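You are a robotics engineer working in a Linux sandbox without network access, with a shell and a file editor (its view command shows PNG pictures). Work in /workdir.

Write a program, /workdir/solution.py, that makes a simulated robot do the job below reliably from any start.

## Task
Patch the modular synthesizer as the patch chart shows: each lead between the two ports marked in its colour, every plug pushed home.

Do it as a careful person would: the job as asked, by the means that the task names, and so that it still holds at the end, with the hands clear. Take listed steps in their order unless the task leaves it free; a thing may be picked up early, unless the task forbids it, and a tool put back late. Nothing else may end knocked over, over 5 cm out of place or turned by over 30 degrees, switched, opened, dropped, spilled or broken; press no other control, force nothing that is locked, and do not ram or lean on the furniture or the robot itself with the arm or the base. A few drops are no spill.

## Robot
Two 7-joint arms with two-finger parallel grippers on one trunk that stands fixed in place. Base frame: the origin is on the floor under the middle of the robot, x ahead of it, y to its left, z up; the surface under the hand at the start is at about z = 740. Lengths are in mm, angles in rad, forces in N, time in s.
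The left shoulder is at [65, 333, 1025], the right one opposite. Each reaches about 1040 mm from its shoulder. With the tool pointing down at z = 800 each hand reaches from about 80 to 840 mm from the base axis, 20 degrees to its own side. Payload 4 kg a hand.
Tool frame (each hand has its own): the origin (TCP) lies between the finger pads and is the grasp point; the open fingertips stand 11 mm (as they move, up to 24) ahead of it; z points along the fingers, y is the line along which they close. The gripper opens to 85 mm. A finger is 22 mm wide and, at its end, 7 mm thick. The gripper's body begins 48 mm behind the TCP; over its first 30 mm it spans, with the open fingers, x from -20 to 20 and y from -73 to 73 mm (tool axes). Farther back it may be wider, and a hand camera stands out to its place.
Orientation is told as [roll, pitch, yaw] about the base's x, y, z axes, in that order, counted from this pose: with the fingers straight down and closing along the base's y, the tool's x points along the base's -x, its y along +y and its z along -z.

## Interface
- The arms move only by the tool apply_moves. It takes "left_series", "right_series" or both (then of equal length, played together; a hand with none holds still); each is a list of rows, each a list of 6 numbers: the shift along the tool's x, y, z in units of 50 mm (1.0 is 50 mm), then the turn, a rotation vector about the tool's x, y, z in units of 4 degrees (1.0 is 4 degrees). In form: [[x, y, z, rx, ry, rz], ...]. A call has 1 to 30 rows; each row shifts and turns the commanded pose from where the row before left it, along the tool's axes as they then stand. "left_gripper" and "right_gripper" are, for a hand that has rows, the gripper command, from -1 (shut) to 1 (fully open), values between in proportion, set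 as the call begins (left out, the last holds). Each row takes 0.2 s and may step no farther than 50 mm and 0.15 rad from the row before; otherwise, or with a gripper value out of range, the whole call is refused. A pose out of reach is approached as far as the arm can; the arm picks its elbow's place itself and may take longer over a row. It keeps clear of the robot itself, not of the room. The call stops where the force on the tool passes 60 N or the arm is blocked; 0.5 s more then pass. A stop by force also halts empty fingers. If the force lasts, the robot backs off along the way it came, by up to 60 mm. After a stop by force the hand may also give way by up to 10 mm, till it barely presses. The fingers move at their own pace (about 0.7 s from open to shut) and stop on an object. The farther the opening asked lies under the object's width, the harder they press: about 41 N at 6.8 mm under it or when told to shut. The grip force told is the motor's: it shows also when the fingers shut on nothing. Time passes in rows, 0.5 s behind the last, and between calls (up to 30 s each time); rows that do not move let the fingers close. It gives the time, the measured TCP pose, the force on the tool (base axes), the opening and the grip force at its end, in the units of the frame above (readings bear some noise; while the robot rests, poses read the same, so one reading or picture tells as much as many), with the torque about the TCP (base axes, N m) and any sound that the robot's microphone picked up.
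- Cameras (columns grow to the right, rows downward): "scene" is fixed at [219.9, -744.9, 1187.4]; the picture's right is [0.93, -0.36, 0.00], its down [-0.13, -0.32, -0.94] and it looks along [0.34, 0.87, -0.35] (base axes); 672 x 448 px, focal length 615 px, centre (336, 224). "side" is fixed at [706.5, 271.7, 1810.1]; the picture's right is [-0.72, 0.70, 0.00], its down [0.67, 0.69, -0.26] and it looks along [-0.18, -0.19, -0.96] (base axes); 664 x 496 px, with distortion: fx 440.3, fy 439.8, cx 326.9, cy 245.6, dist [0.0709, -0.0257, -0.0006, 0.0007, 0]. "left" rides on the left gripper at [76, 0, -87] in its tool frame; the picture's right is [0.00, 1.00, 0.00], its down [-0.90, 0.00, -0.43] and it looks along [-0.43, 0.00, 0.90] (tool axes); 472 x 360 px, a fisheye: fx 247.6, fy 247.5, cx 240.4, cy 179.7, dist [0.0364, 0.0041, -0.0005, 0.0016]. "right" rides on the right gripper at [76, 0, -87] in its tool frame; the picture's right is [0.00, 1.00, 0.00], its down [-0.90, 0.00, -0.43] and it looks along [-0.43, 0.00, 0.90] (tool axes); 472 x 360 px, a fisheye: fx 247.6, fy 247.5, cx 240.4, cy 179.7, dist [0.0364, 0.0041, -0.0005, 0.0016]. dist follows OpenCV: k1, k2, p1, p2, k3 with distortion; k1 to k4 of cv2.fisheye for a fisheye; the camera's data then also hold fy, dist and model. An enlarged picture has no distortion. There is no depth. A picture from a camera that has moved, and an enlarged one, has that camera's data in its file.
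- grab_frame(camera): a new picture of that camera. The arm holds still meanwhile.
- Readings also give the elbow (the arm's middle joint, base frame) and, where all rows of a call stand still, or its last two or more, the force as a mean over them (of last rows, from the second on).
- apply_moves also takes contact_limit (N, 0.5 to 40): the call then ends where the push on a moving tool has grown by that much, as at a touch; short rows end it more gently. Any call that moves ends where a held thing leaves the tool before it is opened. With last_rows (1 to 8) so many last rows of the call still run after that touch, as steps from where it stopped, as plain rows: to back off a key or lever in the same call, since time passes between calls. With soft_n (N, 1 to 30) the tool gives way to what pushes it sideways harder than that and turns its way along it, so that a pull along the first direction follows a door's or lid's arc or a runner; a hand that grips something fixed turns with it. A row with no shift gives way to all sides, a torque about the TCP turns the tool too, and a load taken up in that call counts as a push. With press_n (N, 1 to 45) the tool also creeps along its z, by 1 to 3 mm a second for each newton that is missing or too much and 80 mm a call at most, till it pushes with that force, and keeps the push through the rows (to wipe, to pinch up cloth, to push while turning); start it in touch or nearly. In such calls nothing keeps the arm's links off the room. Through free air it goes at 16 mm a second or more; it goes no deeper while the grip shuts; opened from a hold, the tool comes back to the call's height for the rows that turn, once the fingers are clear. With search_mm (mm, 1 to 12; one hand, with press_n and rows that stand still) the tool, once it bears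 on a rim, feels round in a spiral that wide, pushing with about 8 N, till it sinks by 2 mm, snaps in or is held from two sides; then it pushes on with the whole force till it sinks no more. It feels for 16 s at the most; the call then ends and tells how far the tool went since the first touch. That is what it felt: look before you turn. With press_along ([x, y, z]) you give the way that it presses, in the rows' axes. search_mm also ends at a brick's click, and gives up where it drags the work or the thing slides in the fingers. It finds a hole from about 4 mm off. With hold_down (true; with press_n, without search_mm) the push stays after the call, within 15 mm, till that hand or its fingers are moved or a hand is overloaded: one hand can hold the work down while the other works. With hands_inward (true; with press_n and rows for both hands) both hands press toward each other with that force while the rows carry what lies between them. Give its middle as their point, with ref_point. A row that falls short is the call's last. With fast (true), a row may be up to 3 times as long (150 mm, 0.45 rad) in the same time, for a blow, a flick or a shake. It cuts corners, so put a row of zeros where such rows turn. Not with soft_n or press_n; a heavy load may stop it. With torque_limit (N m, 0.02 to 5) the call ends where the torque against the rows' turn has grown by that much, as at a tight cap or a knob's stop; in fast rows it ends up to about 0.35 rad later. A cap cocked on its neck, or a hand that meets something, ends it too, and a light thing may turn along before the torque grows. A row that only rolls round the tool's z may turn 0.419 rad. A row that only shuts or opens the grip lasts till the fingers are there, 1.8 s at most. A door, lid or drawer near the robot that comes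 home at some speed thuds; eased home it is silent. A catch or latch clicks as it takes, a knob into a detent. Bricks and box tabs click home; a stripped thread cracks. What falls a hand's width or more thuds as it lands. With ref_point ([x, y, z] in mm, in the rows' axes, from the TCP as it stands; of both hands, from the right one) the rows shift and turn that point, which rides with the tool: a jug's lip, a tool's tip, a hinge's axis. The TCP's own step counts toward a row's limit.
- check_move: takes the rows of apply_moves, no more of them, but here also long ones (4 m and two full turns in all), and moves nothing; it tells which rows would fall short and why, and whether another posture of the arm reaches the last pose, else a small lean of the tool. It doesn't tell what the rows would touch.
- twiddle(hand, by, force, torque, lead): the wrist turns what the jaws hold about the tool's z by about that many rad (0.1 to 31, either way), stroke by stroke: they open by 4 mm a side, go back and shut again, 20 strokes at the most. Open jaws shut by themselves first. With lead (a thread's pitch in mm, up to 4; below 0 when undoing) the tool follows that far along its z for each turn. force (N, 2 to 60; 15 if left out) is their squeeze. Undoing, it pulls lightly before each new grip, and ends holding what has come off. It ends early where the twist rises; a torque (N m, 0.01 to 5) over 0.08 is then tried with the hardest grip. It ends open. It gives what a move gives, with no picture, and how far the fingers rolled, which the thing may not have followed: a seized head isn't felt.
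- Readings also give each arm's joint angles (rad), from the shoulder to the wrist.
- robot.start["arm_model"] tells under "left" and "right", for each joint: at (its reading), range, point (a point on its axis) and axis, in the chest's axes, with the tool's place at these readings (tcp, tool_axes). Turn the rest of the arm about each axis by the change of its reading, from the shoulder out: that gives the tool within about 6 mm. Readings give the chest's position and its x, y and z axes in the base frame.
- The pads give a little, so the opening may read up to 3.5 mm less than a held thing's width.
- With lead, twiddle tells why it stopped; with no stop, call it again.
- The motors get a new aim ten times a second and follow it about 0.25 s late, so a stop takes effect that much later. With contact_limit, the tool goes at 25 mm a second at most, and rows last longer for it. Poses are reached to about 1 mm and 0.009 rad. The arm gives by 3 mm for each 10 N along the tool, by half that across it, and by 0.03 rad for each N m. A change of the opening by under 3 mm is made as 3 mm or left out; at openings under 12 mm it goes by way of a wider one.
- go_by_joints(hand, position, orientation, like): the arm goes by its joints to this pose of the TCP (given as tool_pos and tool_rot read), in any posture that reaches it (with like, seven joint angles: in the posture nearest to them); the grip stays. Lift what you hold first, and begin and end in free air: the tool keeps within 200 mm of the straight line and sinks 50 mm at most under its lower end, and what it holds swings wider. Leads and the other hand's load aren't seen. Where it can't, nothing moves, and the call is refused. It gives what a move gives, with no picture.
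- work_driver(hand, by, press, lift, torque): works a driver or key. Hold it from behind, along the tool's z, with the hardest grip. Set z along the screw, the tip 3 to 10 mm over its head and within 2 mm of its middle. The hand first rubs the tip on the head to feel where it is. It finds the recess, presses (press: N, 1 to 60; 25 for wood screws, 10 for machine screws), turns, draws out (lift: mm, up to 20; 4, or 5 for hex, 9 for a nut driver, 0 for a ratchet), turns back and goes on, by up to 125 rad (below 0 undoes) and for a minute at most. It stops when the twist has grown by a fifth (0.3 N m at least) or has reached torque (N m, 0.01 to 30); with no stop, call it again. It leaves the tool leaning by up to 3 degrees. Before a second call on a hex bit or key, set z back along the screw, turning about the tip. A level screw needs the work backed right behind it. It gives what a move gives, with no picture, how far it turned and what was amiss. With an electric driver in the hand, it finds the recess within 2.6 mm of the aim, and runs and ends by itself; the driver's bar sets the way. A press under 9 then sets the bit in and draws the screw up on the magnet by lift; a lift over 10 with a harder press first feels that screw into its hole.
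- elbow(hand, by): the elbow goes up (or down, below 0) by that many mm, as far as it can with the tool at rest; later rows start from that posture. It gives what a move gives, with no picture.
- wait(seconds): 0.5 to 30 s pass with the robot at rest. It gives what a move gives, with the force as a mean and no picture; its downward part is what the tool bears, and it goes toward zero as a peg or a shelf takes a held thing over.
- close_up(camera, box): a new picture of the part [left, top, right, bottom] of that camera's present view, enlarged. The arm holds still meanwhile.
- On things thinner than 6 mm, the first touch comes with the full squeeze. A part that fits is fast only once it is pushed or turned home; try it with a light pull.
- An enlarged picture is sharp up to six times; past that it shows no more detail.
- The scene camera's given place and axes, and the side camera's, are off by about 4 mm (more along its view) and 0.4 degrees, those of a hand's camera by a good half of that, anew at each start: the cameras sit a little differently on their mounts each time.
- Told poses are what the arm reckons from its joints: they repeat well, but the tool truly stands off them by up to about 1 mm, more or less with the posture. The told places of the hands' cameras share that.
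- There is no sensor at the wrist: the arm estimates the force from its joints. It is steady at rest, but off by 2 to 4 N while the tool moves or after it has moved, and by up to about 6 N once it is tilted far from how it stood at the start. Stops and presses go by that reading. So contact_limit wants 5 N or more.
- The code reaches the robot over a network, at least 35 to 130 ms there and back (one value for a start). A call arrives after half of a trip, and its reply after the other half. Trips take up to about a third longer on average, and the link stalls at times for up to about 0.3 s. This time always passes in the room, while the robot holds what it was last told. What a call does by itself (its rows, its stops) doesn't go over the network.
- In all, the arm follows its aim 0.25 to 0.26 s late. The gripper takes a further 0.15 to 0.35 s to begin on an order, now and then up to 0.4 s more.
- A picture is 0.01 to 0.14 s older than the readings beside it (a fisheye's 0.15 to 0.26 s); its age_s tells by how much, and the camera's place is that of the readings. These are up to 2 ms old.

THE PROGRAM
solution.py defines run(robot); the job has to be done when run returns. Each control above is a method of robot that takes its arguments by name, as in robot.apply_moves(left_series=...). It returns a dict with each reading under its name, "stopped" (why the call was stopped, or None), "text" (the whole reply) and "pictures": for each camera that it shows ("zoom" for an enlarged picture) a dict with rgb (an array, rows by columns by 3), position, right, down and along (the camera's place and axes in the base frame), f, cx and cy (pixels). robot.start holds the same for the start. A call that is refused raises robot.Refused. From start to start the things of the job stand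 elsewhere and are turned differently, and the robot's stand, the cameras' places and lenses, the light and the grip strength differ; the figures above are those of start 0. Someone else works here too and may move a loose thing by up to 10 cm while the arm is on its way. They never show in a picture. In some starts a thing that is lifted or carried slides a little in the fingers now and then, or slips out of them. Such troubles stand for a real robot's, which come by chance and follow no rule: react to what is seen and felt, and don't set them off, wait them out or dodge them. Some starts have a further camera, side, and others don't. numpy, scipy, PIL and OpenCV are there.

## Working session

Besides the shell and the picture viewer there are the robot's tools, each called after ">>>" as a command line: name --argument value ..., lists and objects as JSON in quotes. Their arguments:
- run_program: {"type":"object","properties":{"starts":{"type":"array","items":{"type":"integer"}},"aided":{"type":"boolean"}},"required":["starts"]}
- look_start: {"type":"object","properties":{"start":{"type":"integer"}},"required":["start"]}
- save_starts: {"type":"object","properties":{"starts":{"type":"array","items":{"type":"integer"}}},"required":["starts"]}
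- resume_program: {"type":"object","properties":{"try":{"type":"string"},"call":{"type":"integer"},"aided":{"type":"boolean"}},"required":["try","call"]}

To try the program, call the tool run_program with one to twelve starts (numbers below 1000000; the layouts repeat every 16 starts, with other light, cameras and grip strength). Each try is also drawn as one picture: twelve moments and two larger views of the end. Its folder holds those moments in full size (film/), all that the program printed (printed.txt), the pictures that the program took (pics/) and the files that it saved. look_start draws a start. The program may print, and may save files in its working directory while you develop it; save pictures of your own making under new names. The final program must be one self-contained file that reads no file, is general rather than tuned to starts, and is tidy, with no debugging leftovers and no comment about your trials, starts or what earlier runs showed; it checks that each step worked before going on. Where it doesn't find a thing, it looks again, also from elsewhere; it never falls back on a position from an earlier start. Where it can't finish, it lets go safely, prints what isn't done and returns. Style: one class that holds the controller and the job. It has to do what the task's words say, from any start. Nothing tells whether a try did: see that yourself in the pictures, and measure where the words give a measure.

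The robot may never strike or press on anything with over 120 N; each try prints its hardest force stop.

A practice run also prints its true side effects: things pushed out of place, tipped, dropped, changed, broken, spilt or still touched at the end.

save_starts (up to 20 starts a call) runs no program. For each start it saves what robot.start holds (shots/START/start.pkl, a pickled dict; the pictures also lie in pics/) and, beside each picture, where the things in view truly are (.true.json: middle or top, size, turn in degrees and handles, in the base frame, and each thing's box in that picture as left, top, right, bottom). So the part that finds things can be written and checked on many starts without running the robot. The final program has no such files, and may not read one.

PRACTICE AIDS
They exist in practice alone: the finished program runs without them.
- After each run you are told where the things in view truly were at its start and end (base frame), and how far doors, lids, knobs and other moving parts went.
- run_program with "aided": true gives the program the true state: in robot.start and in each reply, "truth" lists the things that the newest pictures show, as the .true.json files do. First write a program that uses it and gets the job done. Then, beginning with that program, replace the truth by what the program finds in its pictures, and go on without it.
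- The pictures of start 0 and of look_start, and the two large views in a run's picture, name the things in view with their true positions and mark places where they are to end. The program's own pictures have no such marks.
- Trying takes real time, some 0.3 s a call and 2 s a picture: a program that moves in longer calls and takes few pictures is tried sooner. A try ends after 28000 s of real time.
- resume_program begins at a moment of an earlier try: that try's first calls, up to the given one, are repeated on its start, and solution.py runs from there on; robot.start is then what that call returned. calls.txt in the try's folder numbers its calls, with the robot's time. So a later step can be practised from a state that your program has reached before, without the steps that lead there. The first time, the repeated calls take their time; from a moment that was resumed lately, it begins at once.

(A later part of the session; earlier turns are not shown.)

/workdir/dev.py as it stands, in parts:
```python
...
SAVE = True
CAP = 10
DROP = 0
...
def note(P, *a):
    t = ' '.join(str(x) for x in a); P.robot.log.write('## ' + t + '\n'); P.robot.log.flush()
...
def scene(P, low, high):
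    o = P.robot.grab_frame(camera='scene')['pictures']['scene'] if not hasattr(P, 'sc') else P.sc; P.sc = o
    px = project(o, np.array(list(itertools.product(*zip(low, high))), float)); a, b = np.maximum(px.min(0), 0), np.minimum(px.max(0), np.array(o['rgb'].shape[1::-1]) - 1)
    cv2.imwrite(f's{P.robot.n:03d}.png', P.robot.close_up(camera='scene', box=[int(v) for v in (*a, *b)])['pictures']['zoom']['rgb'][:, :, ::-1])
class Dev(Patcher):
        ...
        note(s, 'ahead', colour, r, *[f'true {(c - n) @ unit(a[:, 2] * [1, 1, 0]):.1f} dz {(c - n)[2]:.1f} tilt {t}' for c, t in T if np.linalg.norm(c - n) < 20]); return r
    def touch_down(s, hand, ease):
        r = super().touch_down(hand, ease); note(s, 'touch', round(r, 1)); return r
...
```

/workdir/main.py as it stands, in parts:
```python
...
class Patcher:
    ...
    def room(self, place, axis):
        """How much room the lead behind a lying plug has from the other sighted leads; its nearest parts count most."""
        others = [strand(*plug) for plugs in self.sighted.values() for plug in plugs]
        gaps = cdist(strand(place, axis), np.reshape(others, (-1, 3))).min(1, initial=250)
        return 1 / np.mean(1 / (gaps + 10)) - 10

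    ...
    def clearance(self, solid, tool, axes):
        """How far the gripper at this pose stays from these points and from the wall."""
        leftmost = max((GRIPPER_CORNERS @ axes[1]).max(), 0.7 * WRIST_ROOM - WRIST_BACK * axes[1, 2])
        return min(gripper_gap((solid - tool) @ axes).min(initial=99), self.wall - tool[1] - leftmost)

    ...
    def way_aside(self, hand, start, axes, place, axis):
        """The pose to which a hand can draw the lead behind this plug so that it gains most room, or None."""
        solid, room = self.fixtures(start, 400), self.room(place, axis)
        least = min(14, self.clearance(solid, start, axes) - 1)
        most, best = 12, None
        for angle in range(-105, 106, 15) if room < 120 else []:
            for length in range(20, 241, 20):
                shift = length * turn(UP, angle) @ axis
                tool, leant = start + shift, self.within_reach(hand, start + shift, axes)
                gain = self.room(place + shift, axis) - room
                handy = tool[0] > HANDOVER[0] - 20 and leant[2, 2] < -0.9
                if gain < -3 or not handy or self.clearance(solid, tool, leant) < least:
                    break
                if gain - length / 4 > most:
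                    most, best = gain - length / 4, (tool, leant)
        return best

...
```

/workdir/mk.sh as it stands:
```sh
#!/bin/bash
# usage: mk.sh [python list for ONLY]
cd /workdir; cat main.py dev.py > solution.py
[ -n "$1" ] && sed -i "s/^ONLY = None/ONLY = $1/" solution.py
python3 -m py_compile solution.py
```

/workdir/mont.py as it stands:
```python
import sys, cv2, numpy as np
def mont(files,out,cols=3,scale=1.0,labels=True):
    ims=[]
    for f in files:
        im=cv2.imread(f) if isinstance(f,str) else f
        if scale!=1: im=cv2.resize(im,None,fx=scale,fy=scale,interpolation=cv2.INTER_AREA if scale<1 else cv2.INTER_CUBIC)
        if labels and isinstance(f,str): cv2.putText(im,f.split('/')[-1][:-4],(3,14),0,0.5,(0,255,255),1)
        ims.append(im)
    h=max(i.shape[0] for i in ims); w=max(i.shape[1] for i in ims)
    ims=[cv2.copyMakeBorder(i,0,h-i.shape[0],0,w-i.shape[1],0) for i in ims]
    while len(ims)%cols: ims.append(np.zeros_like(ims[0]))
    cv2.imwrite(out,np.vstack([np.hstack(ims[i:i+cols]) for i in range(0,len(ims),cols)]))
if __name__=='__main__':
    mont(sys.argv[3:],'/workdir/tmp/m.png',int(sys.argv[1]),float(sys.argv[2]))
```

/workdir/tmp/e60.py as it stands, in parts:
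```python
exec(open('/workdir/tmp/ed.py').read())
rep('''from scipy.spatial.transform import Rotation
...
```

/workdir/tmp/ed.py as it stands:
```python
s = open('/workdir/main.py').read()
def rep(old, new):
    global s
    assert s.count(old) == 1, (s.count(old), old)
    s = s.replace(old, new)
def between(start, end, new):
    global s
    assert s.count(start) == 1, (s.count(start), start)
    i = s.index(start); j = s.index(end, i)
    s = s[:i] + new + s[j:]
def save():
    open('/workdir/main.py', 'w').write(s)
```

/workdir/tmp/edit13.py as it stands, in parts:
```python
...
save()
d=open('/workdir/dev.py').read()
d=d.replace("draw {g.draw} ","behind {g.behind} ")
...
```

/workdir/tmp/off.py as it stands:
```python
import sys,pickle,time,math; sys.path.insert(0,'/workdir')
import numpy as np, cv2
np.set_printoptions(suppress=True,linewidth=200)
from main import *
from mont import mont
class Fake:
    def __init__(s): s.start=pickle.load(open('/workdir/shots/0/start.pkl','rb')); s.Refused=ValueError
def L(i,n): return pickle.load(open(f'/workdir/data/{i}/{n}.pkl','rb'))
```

View /workdir/tmp/m.png

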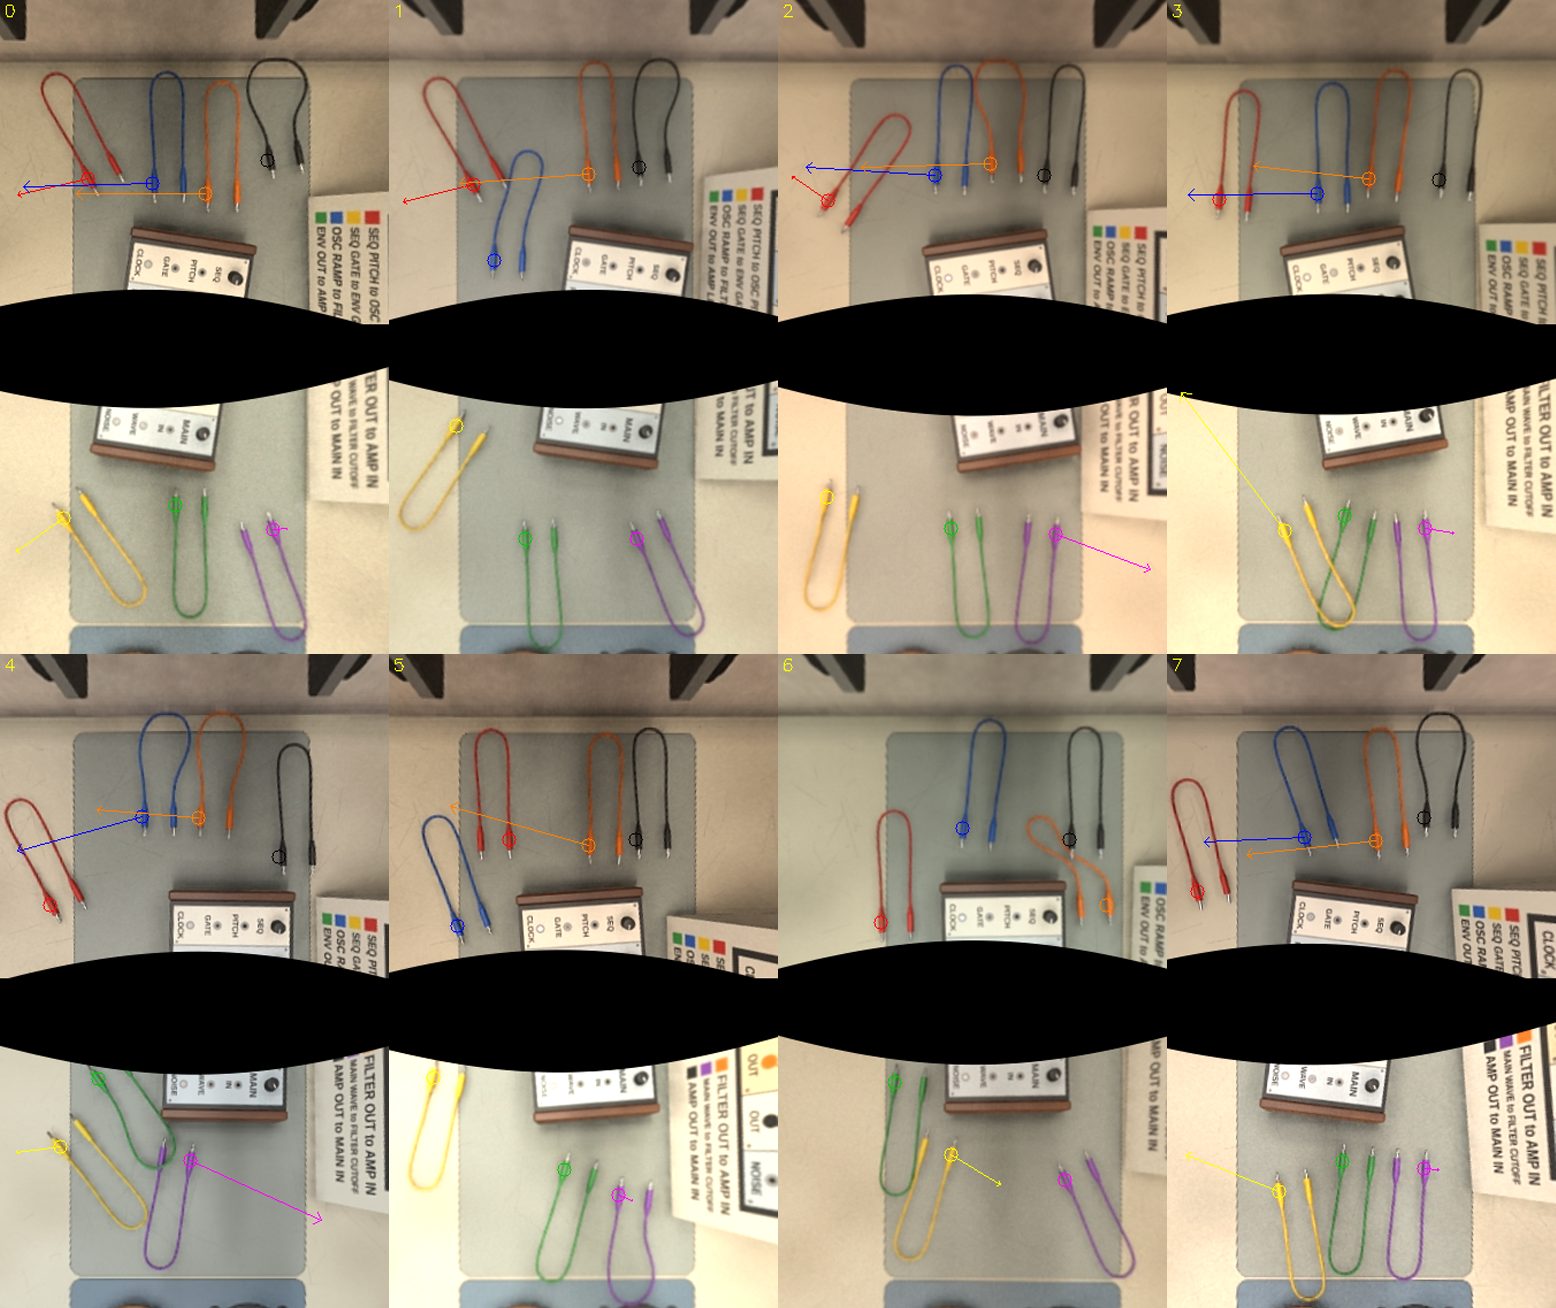

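View /workdir/tmp/m2.png

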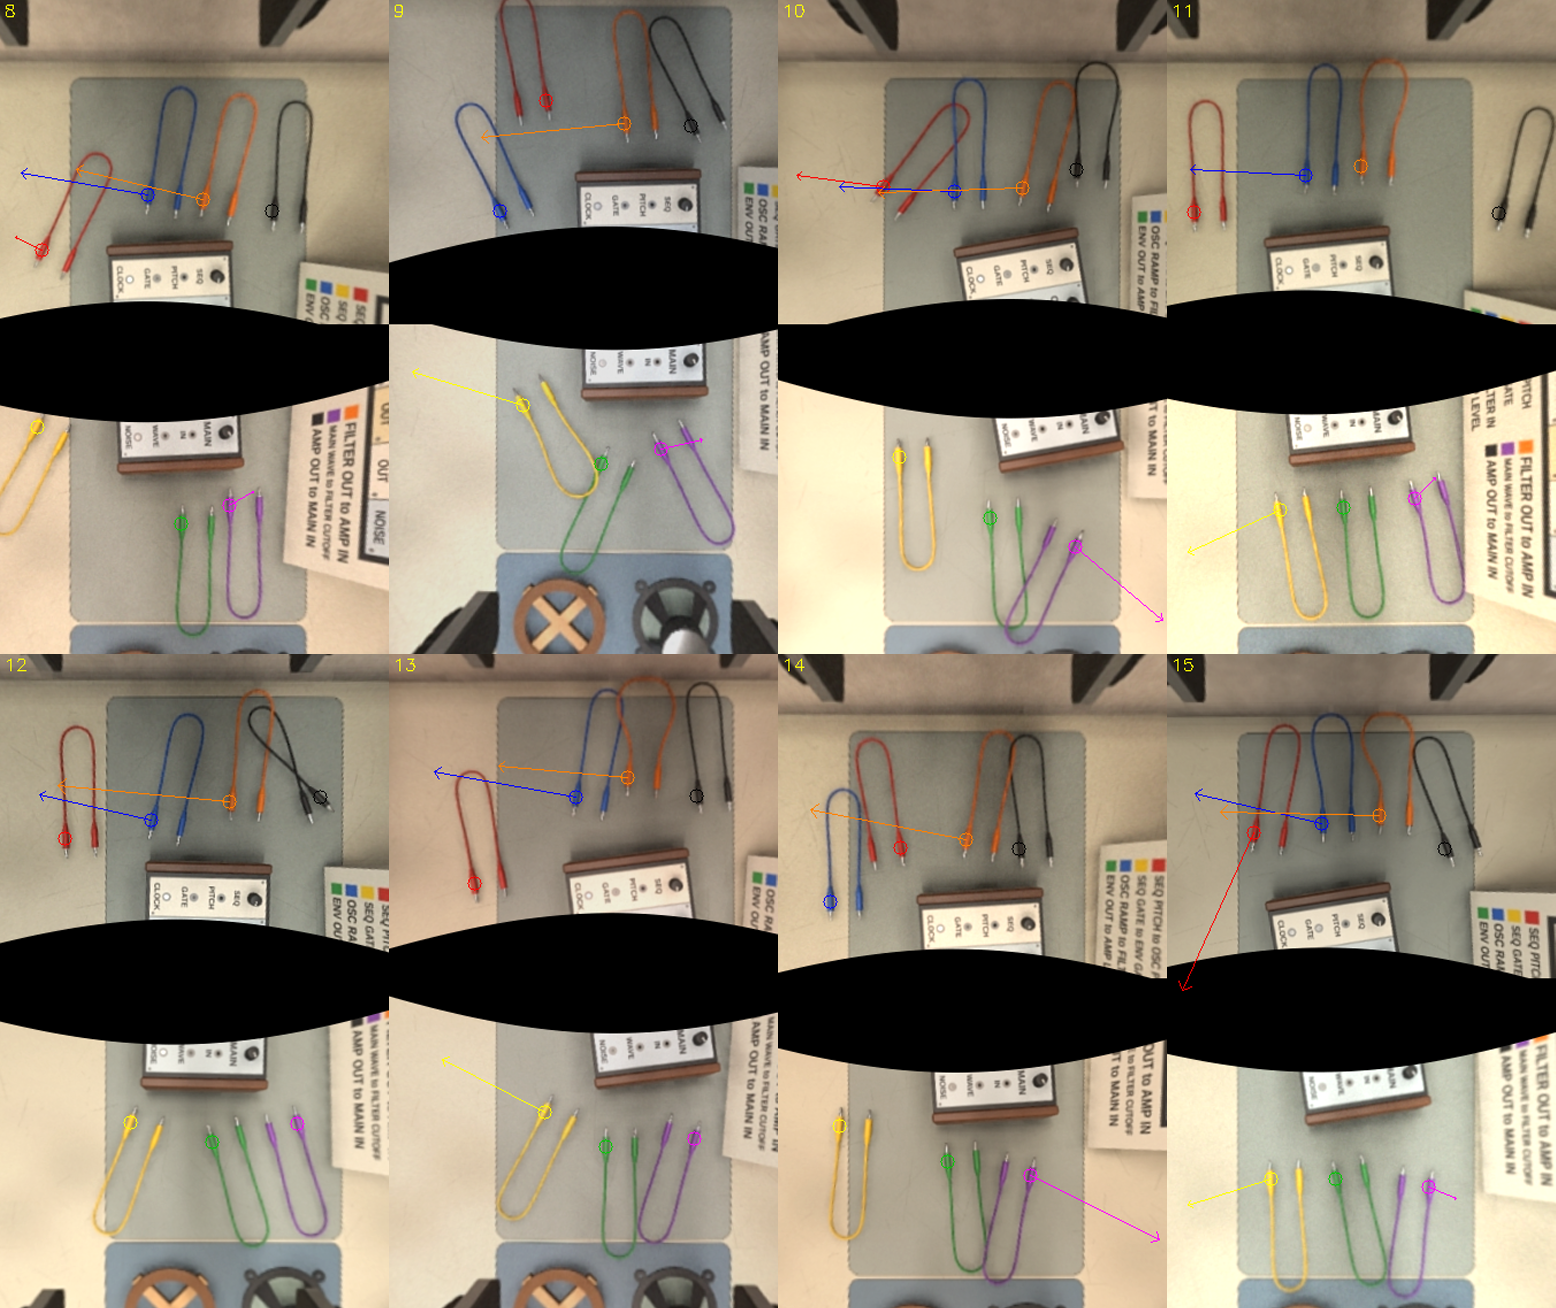

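```bash
cd /workdir && cat > tmp/e61.py <<'EOF'
exec(open('/workdir/tmp/ed.py').read())
rep("least = min(14, self.clearance(solid, start, axes) - 1)","least = min(30, self.clearance(solid, start, axes) - 3)")
rep("most, best = 12, None","most, best = 20, None")
rep("if room < 120 else []","if room < 90 else []")
save()
s=open('/workdir/dev.py').read()
s=s.replace("    def touch_down(s, hand, ease):","""    def way_aside(s, hand, start, axes, place, axis):
        r = super().way_aside(hand, start, axes, place, axis); note(s, 'aside', s.colour, 'room', round(s.room(place, axis)), r and (r[0] - start)[:2]); return r
    def lift(s, hand):
        super().lift(hand)
        if SAVE: scene(s, [330, -380, 740], [900, 560, 800])
    def touch_down(s, hand, ease):""")
open('/workdir/dev.py','w').write(s)
EOF
python3 tmp/e61.py && cd tmp && python3 das.py && time python3 dry.py 0.003 0 4 2>&1 | tail -12; cd .. && ./mk.sh && sed -i 's/^CAP = 10/CAP = 25/' solution.py
```

```text
0 red2 r116 | yel2 r108 | blu2 r76 180 | pur2 r115 | ora2 r79 200 | gre2 r250 | bla2 r250
1 red2 r63 100 | yel2 r164 | blu2 r137 | pur2 r136 | ora2 r68 180 | gre2 r250 | bla2 r250
2 red2 r104 | yel2 r189 | blu2 r72 180 | pur2 r91 | ora2 r83 180 | gre2 r250 | bla2 r250
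3 red2 r129 | yel2 r24 240 | blu2 r77 180 | pur2 r92 | ora2 r98 | gre2 r250 | bla2 r250
4 red2 r173 | yel2 r65 60 | blu2 r83 180 | pur2 r37 120 | ora2 r106 | gre2 r250 | bla2 r250
5 red2 r88 | yel2 r203 | blu2 r214 | pur2 r52 | ora2 r63 200 | gre2 r250 | bla2 r250
6 red2 r128 | yel2 r52 80 | blu2 r139 | pur2 r236 | ora2 r12 | gre2 r250 | bla2 r250
7 red2 r161 | yel2 r64 140 | blu2 r111 | pur2 r79 | ora2 r76 180 | gre2 r250 | bla2 r250
8 red2 r119 | yel2 r241 | blu2 r80 180 | pur2 r29 | ora2 r85 180 | gre2 r250 | bla2 r250
9 red2 r101 | yel2 r48 160 | blu2 r214 | pur2 r73 40 | ora2 r57 200 | gre2 r250 | bla2 r250
10 red2 r42 120 | yel2 r126 | blu2 r104 | pur2 r36 160 | ora2 r60 200 | gre2 r250 | bla2 r250
11 red2 r159 | yel2 r84 140 | blu2 r77 160 | pur2 r72 | ora2 r214 | gre2 r250 | bla2 r250
12 red2 r130 | yel2 r140 | blu2 r97 | pur2 r81 | ora2 r29 240 | gre2 r250 | bla1 r250
13 red2 r162 | yel2 r114 | blu2 r64 200 | pur2 r62 | ora2 r80 180 | gre2 r250 | bla2 r250
14 red2 r57 | yel2 r159 | blu2 r194 | pur2 r52 200 | ora2 r50 220 | gre2 r250 | bla2 r250
15 red2 r80 100 | yel2 r100 | blu2 r83 180 | pur2 r59 | ora2 r54 220 | gre2 r250 | bla2 r250
The above exception was the direct cause of the following exception:

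Traceback (most recent call last):
  File "/workdir/tmp/dry.py", line 112, in <module>
    for (i,_,_),(t,w) in zip(jobs,Pool(4).map(go,jobs)):
                                  ~~~~~~~~~~~^^^^^^^^^
TypeError: Patcher.shunned() missing 1 required positional argument: 'plug'
real	0m1.003s
user	0m1.275s
sys	0m0.128s
```

```bash
cd /workdir/tmp && grep -n "shunned" dry.py *.py | head
```

```text
dry.py:92:                G.append(Grasp(a>20+4*s.failures,a+s.shunned(place)+(12+max(0,slack-55)/2.5)*(slack>0)+s.bias.setdefault((colour,slack),random.random()*BIAS),(plug,axis),place,pose,slack))
das.py:26:        place,axis=min(P.sighted.pop(c),key=lambda plug:P.shunned(plug[0],plug)+min(10,P.grasp_pose(P.nearer_hand(plug[0]),*plug)[0]))
dry.py:92:                G.append(Grasp(a>20+4*s.failures,a+s.shunned(place)+(12+max(0,slack-55)/2.5)*(slack>0)+s.bias.setdefault((colour,slack),random.random()*BIAS),(plug,axis),place,pose,slack))
e60.py:12:between('''    def shunned(self, place):''','''        leans = []
e60.py:19:    def shunned(self, place, plug):
e60.py:49:rep("cost = awkward + self.shunned(place) + min(25","cost = awkward + self.shunned(place, plug[1:]) + min(25")
e60.py:50:rep("key=lambda plug: self.shunned(plug[0])\n","key=lambda plug: self.shunned(plug[0], plug)\n")
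edit13.py:50:            cost = awkward + self.shunned(place) + min(25, 400 * clutter ** 2) + 20 * max(0, 0.6 - plug[0])
edit2.py:26:    def shunned(self, place):
edit2.py:39:''', '''                cost = awkward + self.shunned(place) + 40 * clutter[abs(beside) > 4].mean() + (3 + slack / 100) * (slack > 0)
```

```bash
cd /workdir/tmp && sed -i 's/s.shunned(place)+/s.shunned(place,(plug,axis))+/' dry.py && time python3 dry.py 0.003 0 4 2>&1 | tail -20 | cut -c1-260
```

```text
L0 calls 748 t 1626 seated 14 troubles 11 hold {'left': None, 'right': None}
L4 calls 655 t 1413 seated 14 troubles 4 hold {'left': None, 'right': None}
('big j6', 'swing<unfold') [(28, 4), (28, 0)]
('big j7', 'swing<fly_to_lead<pick_up') [(37, 0), (35, 4)]
('big j7', 'swing<park<look_for<fly_to_lead<pick_up') [(25, 4)]
('big j7', 'swing<present<take_dangling') [(39, 4), (39, 0)]
('big j7', 'swing<unfold') [(37, 4), (37, 0)]
('dev', 'swing<unfold') [(377, 4), (377, 0)]
('hands', 'swing<glide<take_dangling') [(-17, 4)]
('leftrows', 'play<let_dangle') [(10, 4), (10, 0)]
('leftrows', 'play<move<lift<pick_up') [(10, 4), (10, 0)]
('limit j4', 'swing<glide<line_up<plug_in') [(-3, 0)]
('limit j4', 'swing<glide<park<line_up<unplug') [(-3, 0)]
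('limit j6', 'swing<glide<take_dangling') [(4, 0)]
('plugs', 'swing<glide<line_up<plug_in') [(13, 4), (13, 0)]
('plugs', 'swing<glide<park<fly_to_lead<pick_up') [(13, 0)]
('plugs', 'swing<glide<park<line_up<plug_in') [(13, 0)]
('plugs', 'swing<glide<plug_in') [(13, 4), (13, 0)]
('tether', 'swing<glide<take_dangling') [(325, 0), (318, 4)]
real	0m8.381s
user	0m15.062s
sys	0m0.206s
```

>>> run_program --starts '[9012,9014,9020,9021,9022,9018,9011,9017]'

```text
start 9012: the program ran to its end; ended at 1449 s after 765 calls; force stops 0; side effects: none; picture: runs/059_start9012/film.png
truly, at the start (base frame, mm): red lead middle [403.0, 320.0, 742.0]; red plug middle [429.0, 229.0, 744.0], turned 64.0 degrees; red plug middle [464.0, 247.0, 744.0], turned 172.0 degrees; yellow lead middle [516.0, -164.0, 742.0]; yellow plug middle [442.0, -103.0, 744.0], turned -167.0 degrees; yellow plug middle [473.0, -78.0, 744.0], turned 74.0 degrees; blue lead middle [583.0, 441.0, 742.0]; blue plug middle [557.0, 350.0, 744.0], turned 26.0 degrees; blue plug middle [597.0, 350.0, 744.0], turned 163.0 degrees; green lead middle [560.0, -77.0, 745.0]; green plug middle [495.0, -10.0, 744.0], turned -151.0 degrees; green plug middle [528.0, 14.0, 744.0], turned -146.0 degrees; orange lead middle [662.0, 440.0, 742.0]; orange plug middle [635.0, 350.0, 744.0], turned 15.0 degrees; orange plug middle [674.0, 347.0, 744.0], turned 156.0 degrees; purple lead middle [590.0, -211.0, 742.0]
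truly, at the end (base frame, mm): red lead middle [721.0, 189.0, 875.0]; red plug middle [687.0, 210.0, 801.0], turned -153.0 degrees; red plug middle [686.0, 162.0, 801.0], turned 170.0 degrees; yellow lead middle [703.0, 169.0, 873.0]; yellow plug middle [685.0, 114.0, 800.0], turned -28.0 degrees; yellow plug middle [654.0, 211.0, 801.0], turned 10.0 degrees; blue lead middle [702.0, 115.0, 873.0]; blue plug middle [653.0, 163.0, 801.0], turned -180.0 degrees; blue plug middle [684.0, 66.0, 801.0], turned 178.0 degrees; green lead middle [675.0, 62.0, 881.0]; green plug middle [650.0, 19.0, 801.0], turned -96.0 degrees; green plug middle [652.0, 115.0, 800.0], turned 32.0 degrees; orange lead middle [682.0, 63.0, 870.0]; orange plug middle [618.0, 67.0, 801.0], turned -160.0 degrees; orange plug middle [683.0, 18.0, 801.0], turned -159.0 degrees; purple lead middle [695.0, 23.0, 844.0]
Trouble: the green lead is no longer where it was.
Trouble: the green lead lay out of the fingers' reach.
Trouble: the green plug did not go home.
Trouble: the green plug did not go home.
All leads are patched.
seated 14 sim 1449.0 real 1596

start 9014: the program ran to its end; ended at 1470 s after 775 calls; force stops 0; side effects: none; picture: runs/059_start9014/film.png
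truly, at the start (base frame, mm): red lead middle [518.0, 298.0, 742.0]; red plug middle [501.0, 204.0, 744.0], turned 38.0 degrees; red plug middle [541.0, 205.0, 744.0], turned 146.0 degrees; yellow lead middle [555.0, -198.0, 742.0]; yellow plug middle [561.0, -102.0, 744.0], turned 142.0 degrees; yellow plug middle [600.0, -113.0, 744.0], turned 16.0 degrees; blue lead middle [645.0, 425.0, 742.0]; blue plug middle [614.0, 335.0, 744.0], turned 29.0 degrees; blue plug middle [654.0, 330.0, 744.0], turned 137.0 degrees; green lead middle [528.0, -107.0, 742.0]; green plug middle [520.0, -12.0, 744.0], turned 154.0 degrees; green plug middle [560.0, -17.0, 744.0], turned 27.0 degrees; orange lead middle [755.0, 304.0, 742.0]; orange plug middle [776.0, 226.0, 744.0], turned 25.0 degrees; orange plug middle [816.0, 229.0, 744.0], turned 159.0 degrees; purple lead middle [814.0, -222.0, 742.0]
truly, at the end (base frame, mm): red lead middle [722.0, 205.0, 856.0]; red plug middle [681.0, 225.0, 800.0], turned -156.0 degrees; red plug middle [682.0, 177.0, 801.0], turned 171.0 degrees; yellow lead middle [688.0, 180.0, 884.0]; yellow plug middle [648.0, 224.0, 801.0], turned -26.0 degrees; yellow plug middle [683.0, 129.0, 801.0], turned 51.0 degrees; blue lead middle [691.0, 134.0, 883.0]; blue plug middle [649.0, 176.0, 801.0], turned -145.0 degrees; blue plug middle [684.0, 81.0, 801.0], turned 171.0 degrees; green lead middle [683.0, 81.0, 877.0]; green plug middle [652.0, 32.0, 801.0], turned -29.0 degrees; green plug middle [650.0, 128.0, 801.0], turned 12.0 degrees; orange lead middle [636.0, 55.0, 832.0]; orange plug middle [685.0, 33.0, 801.0], turned -128.0 degrees; orange plug middle [618.0, 79.0, 801.0], turned -110.0 degrees; purple lead middle [691.0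, 39.0, 832.0]
Trouble: the black lead is no longer where it was.
Trouble: the black lead by the wall was missed.
Trouble: the black lead is no longer where it was.
Trouble: the black lead by the wall was missed.
Trouble: the black lead on the table was missed.
All leads are patched.
seated 14 sim 1470.2 real 1500

start 9020: the program ran to its end; ended at 1417 s after 742 calls; force stops 0; side effects: none; picture: runs/059_start9020/film.png
truly, at the start (base frame, mm): red lead middle [467.0, 415.0, 742.0]; red plug middle [452.0, 321.0, 744.0], turned 39.0 degrees; red plug middle [492.0, 323.0, 744.0], turned 147.0 degrees; yellow lead middle [527.0, -167.0, 742.0]; yellow plug middle [542.0, -72.0, 744.0], turned 134.0 degrees; yellow plug middle [579.0, -87.0, 744.0], turned 6.0 degrees; blue lead middle [611.0, 434.0, 742.0]; blue plug middle [572.0, 347.0, 744.0], turned 24.0 degrees; blue plug middle [611.0, 339.0, 744.0], turned 132.0 degrees; green lead middle [700.0, -182.0, 742.0]; green plug middle [655.0, -98.0, 744.0], turned 171.0 degrees; green plug middle [693.0, -87.0, 744.0], turned 43.0 degrees; orange lead middle [710.0, 466.0, 743.0]; orange plug middle [681.0, 374.0, 744.0], turned 174.0 degrees; orange plug middle [720.0, 372.0, 744.0], turned 173.0 degrees; purple lead middle [780.0, -167.0, 742.0]
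truly, at the end (base frame, mm): red lead middle [694.0, 228.0, 875.0]; red plug middle [659.0, 252.0, 801.0], turned -158.0 degrees; red plug middle [658.0, 204.0, 801.0], turned 167.0 degrees; yellow lead middle [675.0, 210.0, 874.0]; yellow plug middle [657.0, 156.0, 801.0], turned -26.0 degrees; yellow plug middle [626.0, 252.0, 801.0], turned 8.0 degrees; blue lead middle [674.0, 163.0, 874.0]; blue plug middle [625.0, 204.0, 801.0], turned -141.0 degrees; blue plug middle [656.0, 108.0, 801.0], turned 167.0 degrees; green lead middle [655.0, 109.0, 878.0]; green plug middle [622.0, 60.0, 801.0], turned -23.0 degrees; green plug middle [624.0, 156.0, 801.0], turned 9.0 degrees; orange lead middle [654.0, 107.0, 867.0]; orange plug middle [590.0, 109.0, 801.0], turned -158.0 degrees; orange plug middle [655.0, 60.0, 801.0], turned -156.0 degrees; purple lead middle [666.0, 65.0, 839.0]
Trouble: the black lead is no longer where it was.
Trouble: the black lead by the wall was missed.
All leads are patched.
seated 14 sim 1417.5 real 1407

start 9021: the program ran to its end; ended at 1203 s after 641 calls; force stops 0; side effects: none; picture: runs/059_start9021/film.png
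truly, at the start (base frame, mm): red lead middle [479.0, 356.0, 742.0]; red plug middle [476.0, 260.0, 744.0], turned 47.0 degrees; red plug middle [516.0, 267.0, 744.0], turned 154.0 degrees; yellow lead middle [551.0, -147.0, 742.0]; yellow plug middle [576.0, -55.0, 744.0], turned 128.0 degrees; yellow plug middle [612.0, -73.0, 744.0], turned -1.0 degrees; blue lead middle [653.0, 469.0, 742.0]; blue plug middle [618.0, 380.0, 744.0], turned 8.0 degrees; blue plug middle [657.0, 373.0, 744.0], turned 144.0 degrees; green lead middle [680.0, -196.0, 742.0]; green plug middle [661.0, -103.0, 744.0], turned 154.0 degrees; green plug middle [701.0, -103.0, 744.0], turned 26.0 degrees; orange lead middle [715.0, 495.0, 743.0]; orange plug middle [690.0, 408.0, 744.0], turned 14.0 degrees; orange plug middle [730.0, 404.0, 744.0], turned 147.0 degrees; purple lead middle [740.0, -177.0, 742.0]
truly, at the end (base frame, mm): red lead middle [742.0, 247.0, 876.0]; red plug middle [705.0, 264.0, 801.0], turned -146.0 degrees; red plug middle [711.0, 217.0, 801.0], turned 174.0 degrees; yellow lead middle [726.0, 225.0, 874.0]; yellow plug middle [717.0, 169.0, 801.0], turned -19.0 degrees; yellow plug middle [672.0, 260.0, 801.0], turned 15.0 degrees; blue lead middle [731.0, 179.0, 876.0]; blue plug middle [678.0, 213.0, 801.0], turned -134.0 degrees; blue plug middle [723.0, 122.0, 800.0], turned 178.0 degrees; green lead middle [724.0, 121.0, 874.0]; green plug middle [696.0, 70.0, 800.0], turned -17.0 degrees; green plug middle [684.0, 165.0, 801.0], turned 17.0 degrees; orange lead middle [717.0, 120.0, 870.0]; orange plug middle [658.0, 113.0, 801.0], turned -155.0 degrees; orange plug middle [729.0, 74.0, 801.0], turned -143.0 degrees; purple lead middle [734.0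, 81.0, 832.0]
All leads are patched.
seated 14 sim 1203.0 real 1259

start 9022: the program ran to its end; ended at 1326 s after 678 calls; force stops 0; side effects: none; picture: runs/059_start9022/film.png
truly, at the start (base frame, mm): red lead middle [495.0, 397.0, 742.0]; red plug middle [491.0, 301.0, 744.0], turned 45.0 degrees; red plug middle [530.0, 308.0, 744.0], turned 153.0 degrees; yellow lead middle [458.0, -169.0, 742.0]; yellow plug middle [446.0, -74.0, 744.0], turned 150.0 degrees; yellow plug middle [486.0, -78.0, 744.0], turned 21.0 degrees; blue lead middle [450.0, 327.0, 742.0]; blue plug middle [433.0, 233.0, 744.0], turned 38.0 degrees; blue plug middle [473.0, 234.0, 744.0], turned 146.0 degrees; green lead middle [624.0, -216.0, 742.0]; green plug middle [596.0, -124.0, 744.0], turned 132.0 degrees; green plug middle [636.0, -121.0, 744.0], turned 25.0 degrees; orange lead middle [657.0, 408.0, 743.0]; orange plug middle [621.0, 319.0, 744.0], turned 166.0 degrees; orange plug middle [660.0, 314.0, 745.0], turned -173.0 degrees; purple lead middle [675.0, -231.0, 744.0]
truly, at the end (base frame, mm): red lead middle [684.0, 196.0, 880.0]; red plug middle [657.0, 164.0, 801.0], turned -150.0 degrees; red plug middle [654.0, 212.0, 801.0], turned 135.0 degrees; yellow lead middle [672.0, 171.0, 875.0]; yellow plug middle [660.0, 116.0, 801.0], turned -22.0 degrees; yellow plug middle [621.0, 209.0, 801.0], turned 10.0 degrees; blue lead middle [675.0, 125.0, 875.0]; blue plug middle [624.0, 162.0, 801.0], turned -142.0 degrees; blue plug middle [663.0, 68.0, 801.0], turned 174.0 degrees; green lead middle [660.0, 69.0, 878.0]; green plug middle [633.0, 18.0, 800.0], turned -21.0 degrees; green plug middle [627.0, 114.0, 800.0],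 turned 11.0 degrees; orange lead middle [661.0, 67.0, 868.0]; orange plug middle [597.0, 64.0, 800.0], turned -152.0 degrees; orange plug middle [666.0, 20.0, 801.0], turned -154.0 degrees; purple lead middle [676.0, 27.0, 840.0]
Trouble: the black lead is no longer where it was.
Trouble: the black lead on the table was missed.
All leads are patched.
seated 14 sim 1325.8 real 1352

start 9018: the program ran to its end; ended at 1286 s after 690 calls; force stops 0; side effects: none; picture: runs/059_start9018/film.png
truly, at the start (base frame, mm): red lead middle [577.0, 380.0, 742.0]; red plug middle [505.0, 318.0, 744.0], turned -2.0 degrees; red plug middle [537.0, 294.0, 744.0], turned 114.0 degrees; yellow lead middle [553.0, -147.0, 742.0]; yellow plug middle [529.0, -55.0, 744.0], turned 157.0 degrees; yellow plug middle [569.0, -53.0, 744.0], turned 29.0 degrees; blue lead middle [626.0, 406.0, 744.0]; blue plug middle [606.0, 312.0, 745.0], turned -18.0 degrees; blue plug middle [645.0, 313.0, 744.0], turned 1.0 degrees; green lead middle [681.0, -231.0, 742.0]; green plug middle [654.0, -139.0, 744.0], turned 134.0 degrees; green plug middle [694.0, -136.0, 744.0], turned 60.0 degrees; orange lead middle [740.0, 404.0, 742.0]; orange plug middle [700.0, 318.0, 744.0], turned 5.0 degrees; orange plug middle [739.0, 309.0, 744.0], turned 134.0 degrees; purple lead middle [716.0, -256.0, 744.0]
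truly, at the end (base frame, mm): red lead middle [750.0, 198.0, 875.0]; red plug middle [712.0, 214.0, 801.0], turned -145.0 degrees; red plug middle [720.0, 166.0, 801.0], turned -174.0 degrees; yellow lead middle [717.0, 169.0, 888.0]; yellow plug middle [679.0, 208.0, 801.0], turned -22.0 degrees; yellow plug middle [729.0, 119.0, 800.0], turned 54.0 degrees; blue lead middle [730.0, 124.0, 884.0]; blue plug middle [737.0, 72.0, 801.0], turned -147.0 degrees; blue plug middle [688.0, 161.0, 801.0], turned 150.0 degrees; green lead middle [738.0, 72.0, 875.0]; green plug middle [713.0, 19.0, 800.0], turned -12.0 degrees; green plug middle [696.0, 113.0, 800.0], turned 18.0 degrees; orange lead middle [723.0, 51.0, 833.0]; orange plug middle [672.0, 60.0, 800.0], turned 64.0 degrees; orange plug middle [746.0, 25.0, 801.0], turned 14.0 degrees; purple lead middle [755.0, 30.0, 836.0]
Trouble: the orange lead is no longer where it was.
Trouble: the lead slipped out of the left hand.
All leads are patched.
seated 14 sim 1285.6 real 1383

start 9011: the program ran to its end; ended at 1292 s after 671 calls; force stops 0; side effects: none; picture: runs/059_start9011/film.png
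truly, at the start (base frame, mm): red lead middle [459.0, 393.0, 742.0]; red plug middle [431.0, 302.0, 744.0], turned 31.0 degrees; red plug middle [470.0, 298.0, 744.0], turned 138.0 degrees; yellow lead middle [577.0, -230.0, 745.0]; yellow plug middle [522.0, -158.0, 744.0], turned -163.0 degrees; yellow plug middle [557.0, -132.0, 745.0], turned -83.0 degrees; blue lead middle [588.0, 402.0, 742.0]; blue plug middle [568.0, 309.0, 744.0], turned 43.0 degrees; blue plug middle [608.0, 309.0, 744.0], turned 136.0 degrees; green lead middle [603.0, -236.0, 742.0]; green plug middle [607.0, -137.0, 744.0], turned 154.0 degrees; green plug middle [644.0, -153.0, 744.0], turned 122.0 degrees; orange lead middle [670.0, 420.0, 742.0]; orange plug middle [639.0, 329.0, 744.0], turned 29.0 degrees; orange plug middle [679.0, 324.0, 744.0], turned 137.0 degrees; purple lead middle [708.0, -249.0, 742.0]
truly, at the end (base frame, mm): red lead middle [660.0, 201.0, 875.0]; red plug middle [622.0, 217.0, 801.0], turned -143.0 degrees; red plug middle [630.0, 170.0, 801.0], turned 180.0 degrees; yellow lead middle [645.0, 179.0, 874.0]; yellow plug middle [638.0, 122.0, 800.0], turned -19.0 degrees; yellow plug middle [589.0, 211.0, 800.0], turned 21.0 degrees; blue lead middle [652.0, 134.0, 874.0]; blue plug middle [598.0, 164.0, 801.0], turned -131.0 degrees; blue plug middle [646.0, 75.0, 801.0], turned -173.0 degrees; green lead middle [644.0, 76.0, 878.0]; green plug middle [622.0, 22.0, 800.0], turned -19.0 degrees; green plug middle [606.0, 117.0, 801.0], turned 20.0 degrees; orange lead middle [644.0, 75.0, 867.0]; orange plug middle [581.0, 64.0, 801.0], turned -140.0 degrees; orange plug middle [654.0, 28.0, 801.0], turned -149.0 degrees; purple lead middle [663.0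, 32.0, 834.0]
All leads are patched.
seated 14 sim 1292.4 real 1374

start 9017: the program ran to its end; ended at 1219 s after 675 calls; force stops 0; side effects: none; picture: runs/059_start9017/film.png
truly, at the start (base frame, mm): red lead middle [543.0, 526.0, 742.0]; red plug middle [540.0, 430.0, 744.0], turned 46.0 degrees; red plug middle [579.0, 437.0, 744.0], turned 154.0 degrees; yellow lead middle [605.0, -54.0, 745.0]; yellow plug middle [543.0, 18.0, 744.0], turned 34.0 degrees; yellow plug middle [578.0, 37.0, 744.0], turned 32.0 degrees; blue lead middle [491.0, 377.0, 742.0]; blue plug middle [515.0, 284.0, 744.0], turned 62.0 degrees; blue plug middle [550.0, 301.0, 744.0], turned 170.0 degrees; green lead middle [635.0, -158.0, 742.0]; green plug middle [654.0, -64.0, 744.0], turned 121.0 degrees; green plug middle [691.0, -80.0, 744.0], turned -2.0 degrees; orange lead middle [698.0, 501.0, 742.0]; orange plug middle [688.0, 406.0, 744.0], turned 27.0 degrees; orange plug middle [728.0, 410.0, 744.0], turned 162.0 degrees; purple lead middle [797.0, -117.0, 742.0]
truly, at the end (base frame, mm): red lead middle [746.0, 290.0, 879.0]; red plug middle [718.0, 257.0, 801.0], turned -142.0 degrees; red plug middle [717.0, 305.0, 801.0], turned 130.0 degrees; yellow lead middle [733.0, 263.0, 875.0]; yellow plug middle [719.0, 209.0, 801.0], turned -21.0 degrees; yellow plug middle [684.0, 304.0, 800.0], turned -11.0 degrees; blue lead middle [728.0, 216.0, 881.0]; blue plug middle [720.0, 161.0, 801.0], turned -142.0 degrees; blue plug middle [685.0, 256.0, 801.0], turned 142.0 degrees; green lead middle [716.0, 163.0, 880.0]; green plug middle [688.0, 112.0, 800.0], turned -23.0 degrees; green plug middle [686.0, 208.0, 800.0], turned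 10.0 degrees; orange lead middle [717.0, 158.0, 870.0]; orange plug middle [654.0, 159.0, 801.0], turned -149.0 degrees; orange plug middle [721.0, 113.0, 801.0], turned -163.0 degrees; purple lead middle [727.0, 119.0, 830.0]
All leads are patched.
seated 14 sim 1219.3 real 1340
```

```bash
cd /workdir && for r in 9012 9014 9020 9022 9018; do echo == $r; grep -n "## aside\|TROUBLE\|## grasp" runs/059_start$r/log.txt | cut -c1-130 | awk '{printf "%s ; ", $0} END {print ""}' | sed 's/## //g'; done; cat tmp/sc.py; ls runs/059_start9020/s*.png
```

```text
== 9012
60:grasp c0.9 behind 0.0 [429.  228.2] lean[0. 0.] ; 64:grasp c7.1 behind 0.0 [428.6 228.7] lean[ 0. -0.] ; 72:aside red room 174 None ; 169:grasp c3.4 behind 0.0 [ 443.4 -105. ] lean[0. 0.] ; 173:grasp c10.2 behind 0.0 [ 443. -104.] lean[0. 0.] ; 182:aside yellow room 65 [-59.2  -9.6] ; 278:grasp c2.0 behind 0.0 [557.5 349.8] lean[0. 0.] ; 282:grasp c8.3 behind 0.0 [557.3 350.4] lean[0. 0.] ; 290:aside blue room 83 [-174.   -46.2] ; 386:grasp c5.9 behind 0.0 [ 625.4 -124. ] lean[0. 0.] ; 390:grasp c12.1 behind 0.0 [ 625.5 -124. ] lean[ 0. -0.] ; 398:aside purple room 36 [109.2 -49.7] ; 494:grasp c0.7 behind 0.0 [634.8 349.6] lean[0. 0.] ; 498:grasp c6.7 behind 0.0 [634.6 350. ] lean[0. 0.] ; 507:aside orange room 107 None ; 596:TROUBLE the green lead is no longer where it was ; 613:grasp c72.5 NO behind 170.0 [785.9 -21.7] lean[-16.  -0.] ; 614:TROUBLE the green lead lay out of the fingers' reach ; 631:grasp c78.5 behind 170.0 [785.3 -20.3] lean[16.  0.] ; 669:grasp c1.1 behind 0.0 [ 404.2 -228.6] lean[ 0. -0.] ; 673:grasp c9.5 behind 0.0 [ 404.  -228.6] lean[0. 0.] ; 682:aside green room 250 None ; 765:TROUBLE the green plug did not go home ; 786:TROUBLE the green plug did not go home ; 887:grasp c0.7 behind 0.0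 [748.5 295. ] lean[0. 0.] ; 891:grasp c6.7 behind 0.0 [748.6 296.3] lean[0. 0.] ; 899:aside black room 250 None ; 
== 9014
59:grasp c1.0 behind 0.0 [500.9 205.3] lean[0. 0.] ; 63:grasp c7.8 behind 0.0 [500.9 204.3] lean[ 0. -0.] ; 71:aside red room 129 None ; 169:grasp c4.7 behind 0.0 [ 601.2 -114.5] lean[0. 0.] ; 173:grasp c11.3 behind 0.0 [ 600.4 -114.2] lean[0. 0.] ; 181:aside yellow room 54 [ 51.5 -30.8] ; 278:grasp c0.6 behind 0.0 [613.8 334.2] lean[ 0. -0.] ; 282:grasp c7.0 behind 0.0 [613.8 334.8] lean[0. 0.] ; 290:aside blue room 139 None ; 391:grasp c0.8 behind 0.0 [ 759.4 -147.4] lean[ 0. -2.] ; 395:grasp c8.0 behind 0.0 [ 758.2 -146.7] lean[ 0. -2.] ; 403:aside purple room 238 None ; 503:grasp c18.6 behind 0.0 [815.2 229.5] lean[-8.  8.] ; 507:grasp c36.4 behind 0.0 [815.6 229.1] lean[-8.  8.] ; 515:aside orange room 15 None ; 610:grasp c0.9 behind 0.0 [521.6 -13.2] lean[ 0. -0.] ; 614:grasp c8.7 behind 0.0 [520.6 -13.3] lean[0. 0.] ; 622:aside green room 250 None ; 717:TROUBLE the black lead is no longer where it was ; 730:grasp c87.5 NO behind 0.0 [672.2 471. ] lean[  0. -20.] ; 751:TROUBLE the black lead by the wall was missed ; 777:grasp c3.9 behind 0.0 [236.2 214.9] lean[ 8. -6.] ; 781:TROUBLE the black lead is no longer where it was ; 816:grasp c90.5 NO behind 0.0 [462.3 470.6] lean[-23. -18.] ; 837:TROUBLE the black lead by the wall was missed ; 853:grasp c66.7 behind 100.0 [487.2 460.8] lean[23. -9.] ; 864:TROUBLE the black lead on the table was missed ; 880:grasp c149.3 NO behind 55.0 [446.  469.8] lean[-23. -16.] ; 
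== 9020
71:grasp c0.5 behind 0.0 [453.2 323.8] lean[0. 0.] ; 75:grasp c6.5 behind 0.0 [452.6 322.7] lean[0. 0.] ; 83:aside red room 131 None ; 193:grasp c0.8 behind 0.0 [541.6 -74.4] lean[ 0. -0.] ; 197:grasp c6.8 behind 0.0 [541.6 -74. ] lean[0. 0.] ; 205:aside yellow room 140 None ; 313:grasp c0.8 behind 0.0 [573.5 349.7] lean[ 0. -0.] ; 317:grasp c10.5 behind 0.0 [573.4 347.8] lean[0. 0.] ; 325:aside blue room 98 None ; 419:grasp c4.0 behind 0.0 [774.  -72.8] lean[-8. -8.] ; 423:grasp c14.0 behind 0.0 [773.2 -74.4] lean[-8. -8.] ; 431:aside purple room 83 None ; 529:grasp c6.7 behind 0.0 [683.  375.8] lean[0. 0.] ; 533:grasp c12.7 behind 0.0 [682.1 375.4] lean[0. 0.] ; 541:aside orange room 28 [-236.6  -40.4] ; 635:grasp c0.8 behind 0.0 [655.6 -99.6] lean[0. 0.] ; 639:grasp c7.0 behind 0.0 [655.2 -99.8] lean[0. 0.] ; 648:aside green room 250 None ; 747:TROUBLE the black lead is no longer where it was ; 760:grasp c84.4 NO behind 210.0 [301.9 514.7] lean[-16.  10.] ; 781:TROUBLE the black lead by the wall was missed ; 825:grasp c0.4 behind 0.0 [372.4 416.7] lean[ 0. -0.] ; 829:grasp c6.4 behind 0.0 [371.9 415.4] lean[0. 0.] ; 837:aside black room 250 None ; 
== 9022
59:grasp c4.2 behind 0.0 [531.3 308.3] lean[0. 0.] ; 63:grasp c10.2 behind 0.0 [531.1 307.7] lean[ 0. -0.] ; 71:aside red room 58 None ; 166:grasp c0.5 behind 0.0 [446.1 -74.6] lean[0. 0.] ; 170:grasp c12.3 behind 0.0 [445.8 -74.6] lean[ 0. -0.] ; 178:aside yellow room 159 None ; 272:grasp c0.7 behind 0.0 [433.7 232.8] lean[0. 0.] ; 276:grasp c6.6 behind 0.0 [433.5 232.7] lean[0. 0.] ; 284:aside blue room 192 None ; 379:grasp c4.7 behind 0.0 [ 712.  -144.6] lean[0. 0.] ; 383:grasp c11.1 behind 0.0 [ 712.2 -143.8] lean[ 0. -0.] ; 391:aside purple room 53 [179.3 -88.7] ; 486:grasp c5.2 behind 0.0 [622.5 318.1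] lean[0. 0.] ; 490:grasp c11.1 behind 0.0 [622.  319.1] lean[0. 0.] ; 498:aside orange room 46 [-219.6  -13.9] ; 591:grasp c0.7 behind 0.0 [ 596.1 -125.5] lean[ 0. -0.] ; 595:grasp c6.8 behind 0.0 [ 595.9 -125.4] lean[ 0. -0.] ; 603:aside green room 250 None ; 694:TROUBLE the black lead is no longer where it was ; 707:grasp c22.0 behind 65.0 [507.6 280.5] lean[0. 0.] ; 718:TROUBLE the black lead on the table was missed ; 768:grasp c24.3 behind 80.0 [496.1 290.5] lean[0. 0.] ; 778:aside black room 250 None ; 
== 9018
59:grasp c5.4 behind 0.0 [505.8 319.7] lean[0. 0.] ; 63:grasp c12.2 behind 0.0 [506.1 318.1] lean[0. 0.] ; 71:aside red room 42 [-119.1   14.4] ; 170:grasp c1.6 behind 0.0 [568.8 -53.5] lean[0. 0.] ; 174:grasp c11.7 behind 0.0 [568.3 -53.9] lean[0. 0.] ; 183:aside yellow room 89 [-175.7   39.2] ; 281:grasp c1.0 behind 0.0 [623.3 326.7] lean[0. 0.] ; 286:grasp c6.7 behind 0.0 [624.1 325.9] lean[ 0. -0.] ; 294:aside blue room 104 None ; 391:grasp c6.4 behind 0.0 [ 773.4 -178.9] lean[ 0. -4.] ; 395:grasp c12.8 behind 0.0 [ 772.1 -179.6] lean[ 0. -4.] ; 403:aside purple room 36 [ 122.8 -102.6] ; 500:TROUBLE the orange lead is no longer where it was ; 514:grasp c232.1 NO behind 65.0 [692.3 475.3] lean[-16. -19.] ; 624:grasp c0.8 behind 0.0 [ 654.5 -139.5] lean[0. 0.] ; 628:grasp c6.8 behind 0.0 [ 654.1 -138.6] lean[0. 0.] ; 637:aside green room 250 None ; 733:grasp c9.7 behind 0.0 [851.6 327.3] lean[-16.  11.] ; 738:grasp c18.9 behind 0.0 [852.6 326.4] lean[-16.  11.] ; 746:aside black room 250 None ; 749:TROUBLE the lead slipped out of the left hand ; 762:grasp c4.5 behind 0.0 [836.2 328.8] lean[-16.  10.] ; 766:grasp c10.4 behind 0.0 [836.2 329.5] lean[-16.  10.] ; 774:aside black room 250 None ; 
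import sys,glob,cv2; sys.path.insert(0,'/workdir/tmp')
from mont import mont
ims=[]
for f in sorted(glob.glob(f'/workdir/runs/{sys.argv[1]}/s[0-9]*.png')):
    im=cv2.imread(f); im=cv2.resize(im,(420,int(420*im.shape[0]/im.shape[1])),interpolation=cv2.INTER_AREA); cv2.putText(im,f[-7:-4],(3,14),0,0.5,(0,255,255),1); ims.append(im)
mont(ims,'/workdir/tmp/m.png',4,1.0)
runs/059_start9020/s060.png
runs/059_start9020/s157.png
runs/059_start9020/s253.png
runs/059_start9020/s335.png
runs/059_start9020/s424.png
runs/059_start9020/s504.png
runs/059_start9020/s652.png
```

```bash
cd /workdir && cat > tmp/sc2.py <<'EOF'
import sys,glob,cv2; sys.path.insert(0,'/workdir/tmp')
from mont import mont
ims=[]
for a in sys.argv[1:]:
    run,idx=a.split(':'); fs=sorted(glob.glob(f'/workdir/runs/{run}/s[0-9]*.png'))
    for i in idx.split(','):
        f=fs[int(i)]; im=cv2.imread(f); im=cv2.resize(im,(520,int(520*im.shape[0]/im.shape[1])),interpolation=cv2.INTER_AREA); cv2.putText(im,run[-4:]+' '+f[-7:-4],(3,14),0,0.5,(0,255,255),1); ims.append(im)
mont(ims,'/workdir/tmp/m.png',3,1.0)
EOF
python3 tmp/sc2.py 059_start9020:3,4,5 059_start9022:3,4,5 059_start9018:0,2,3 059_start9012:1,2,3
```

```text
(no output)
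```

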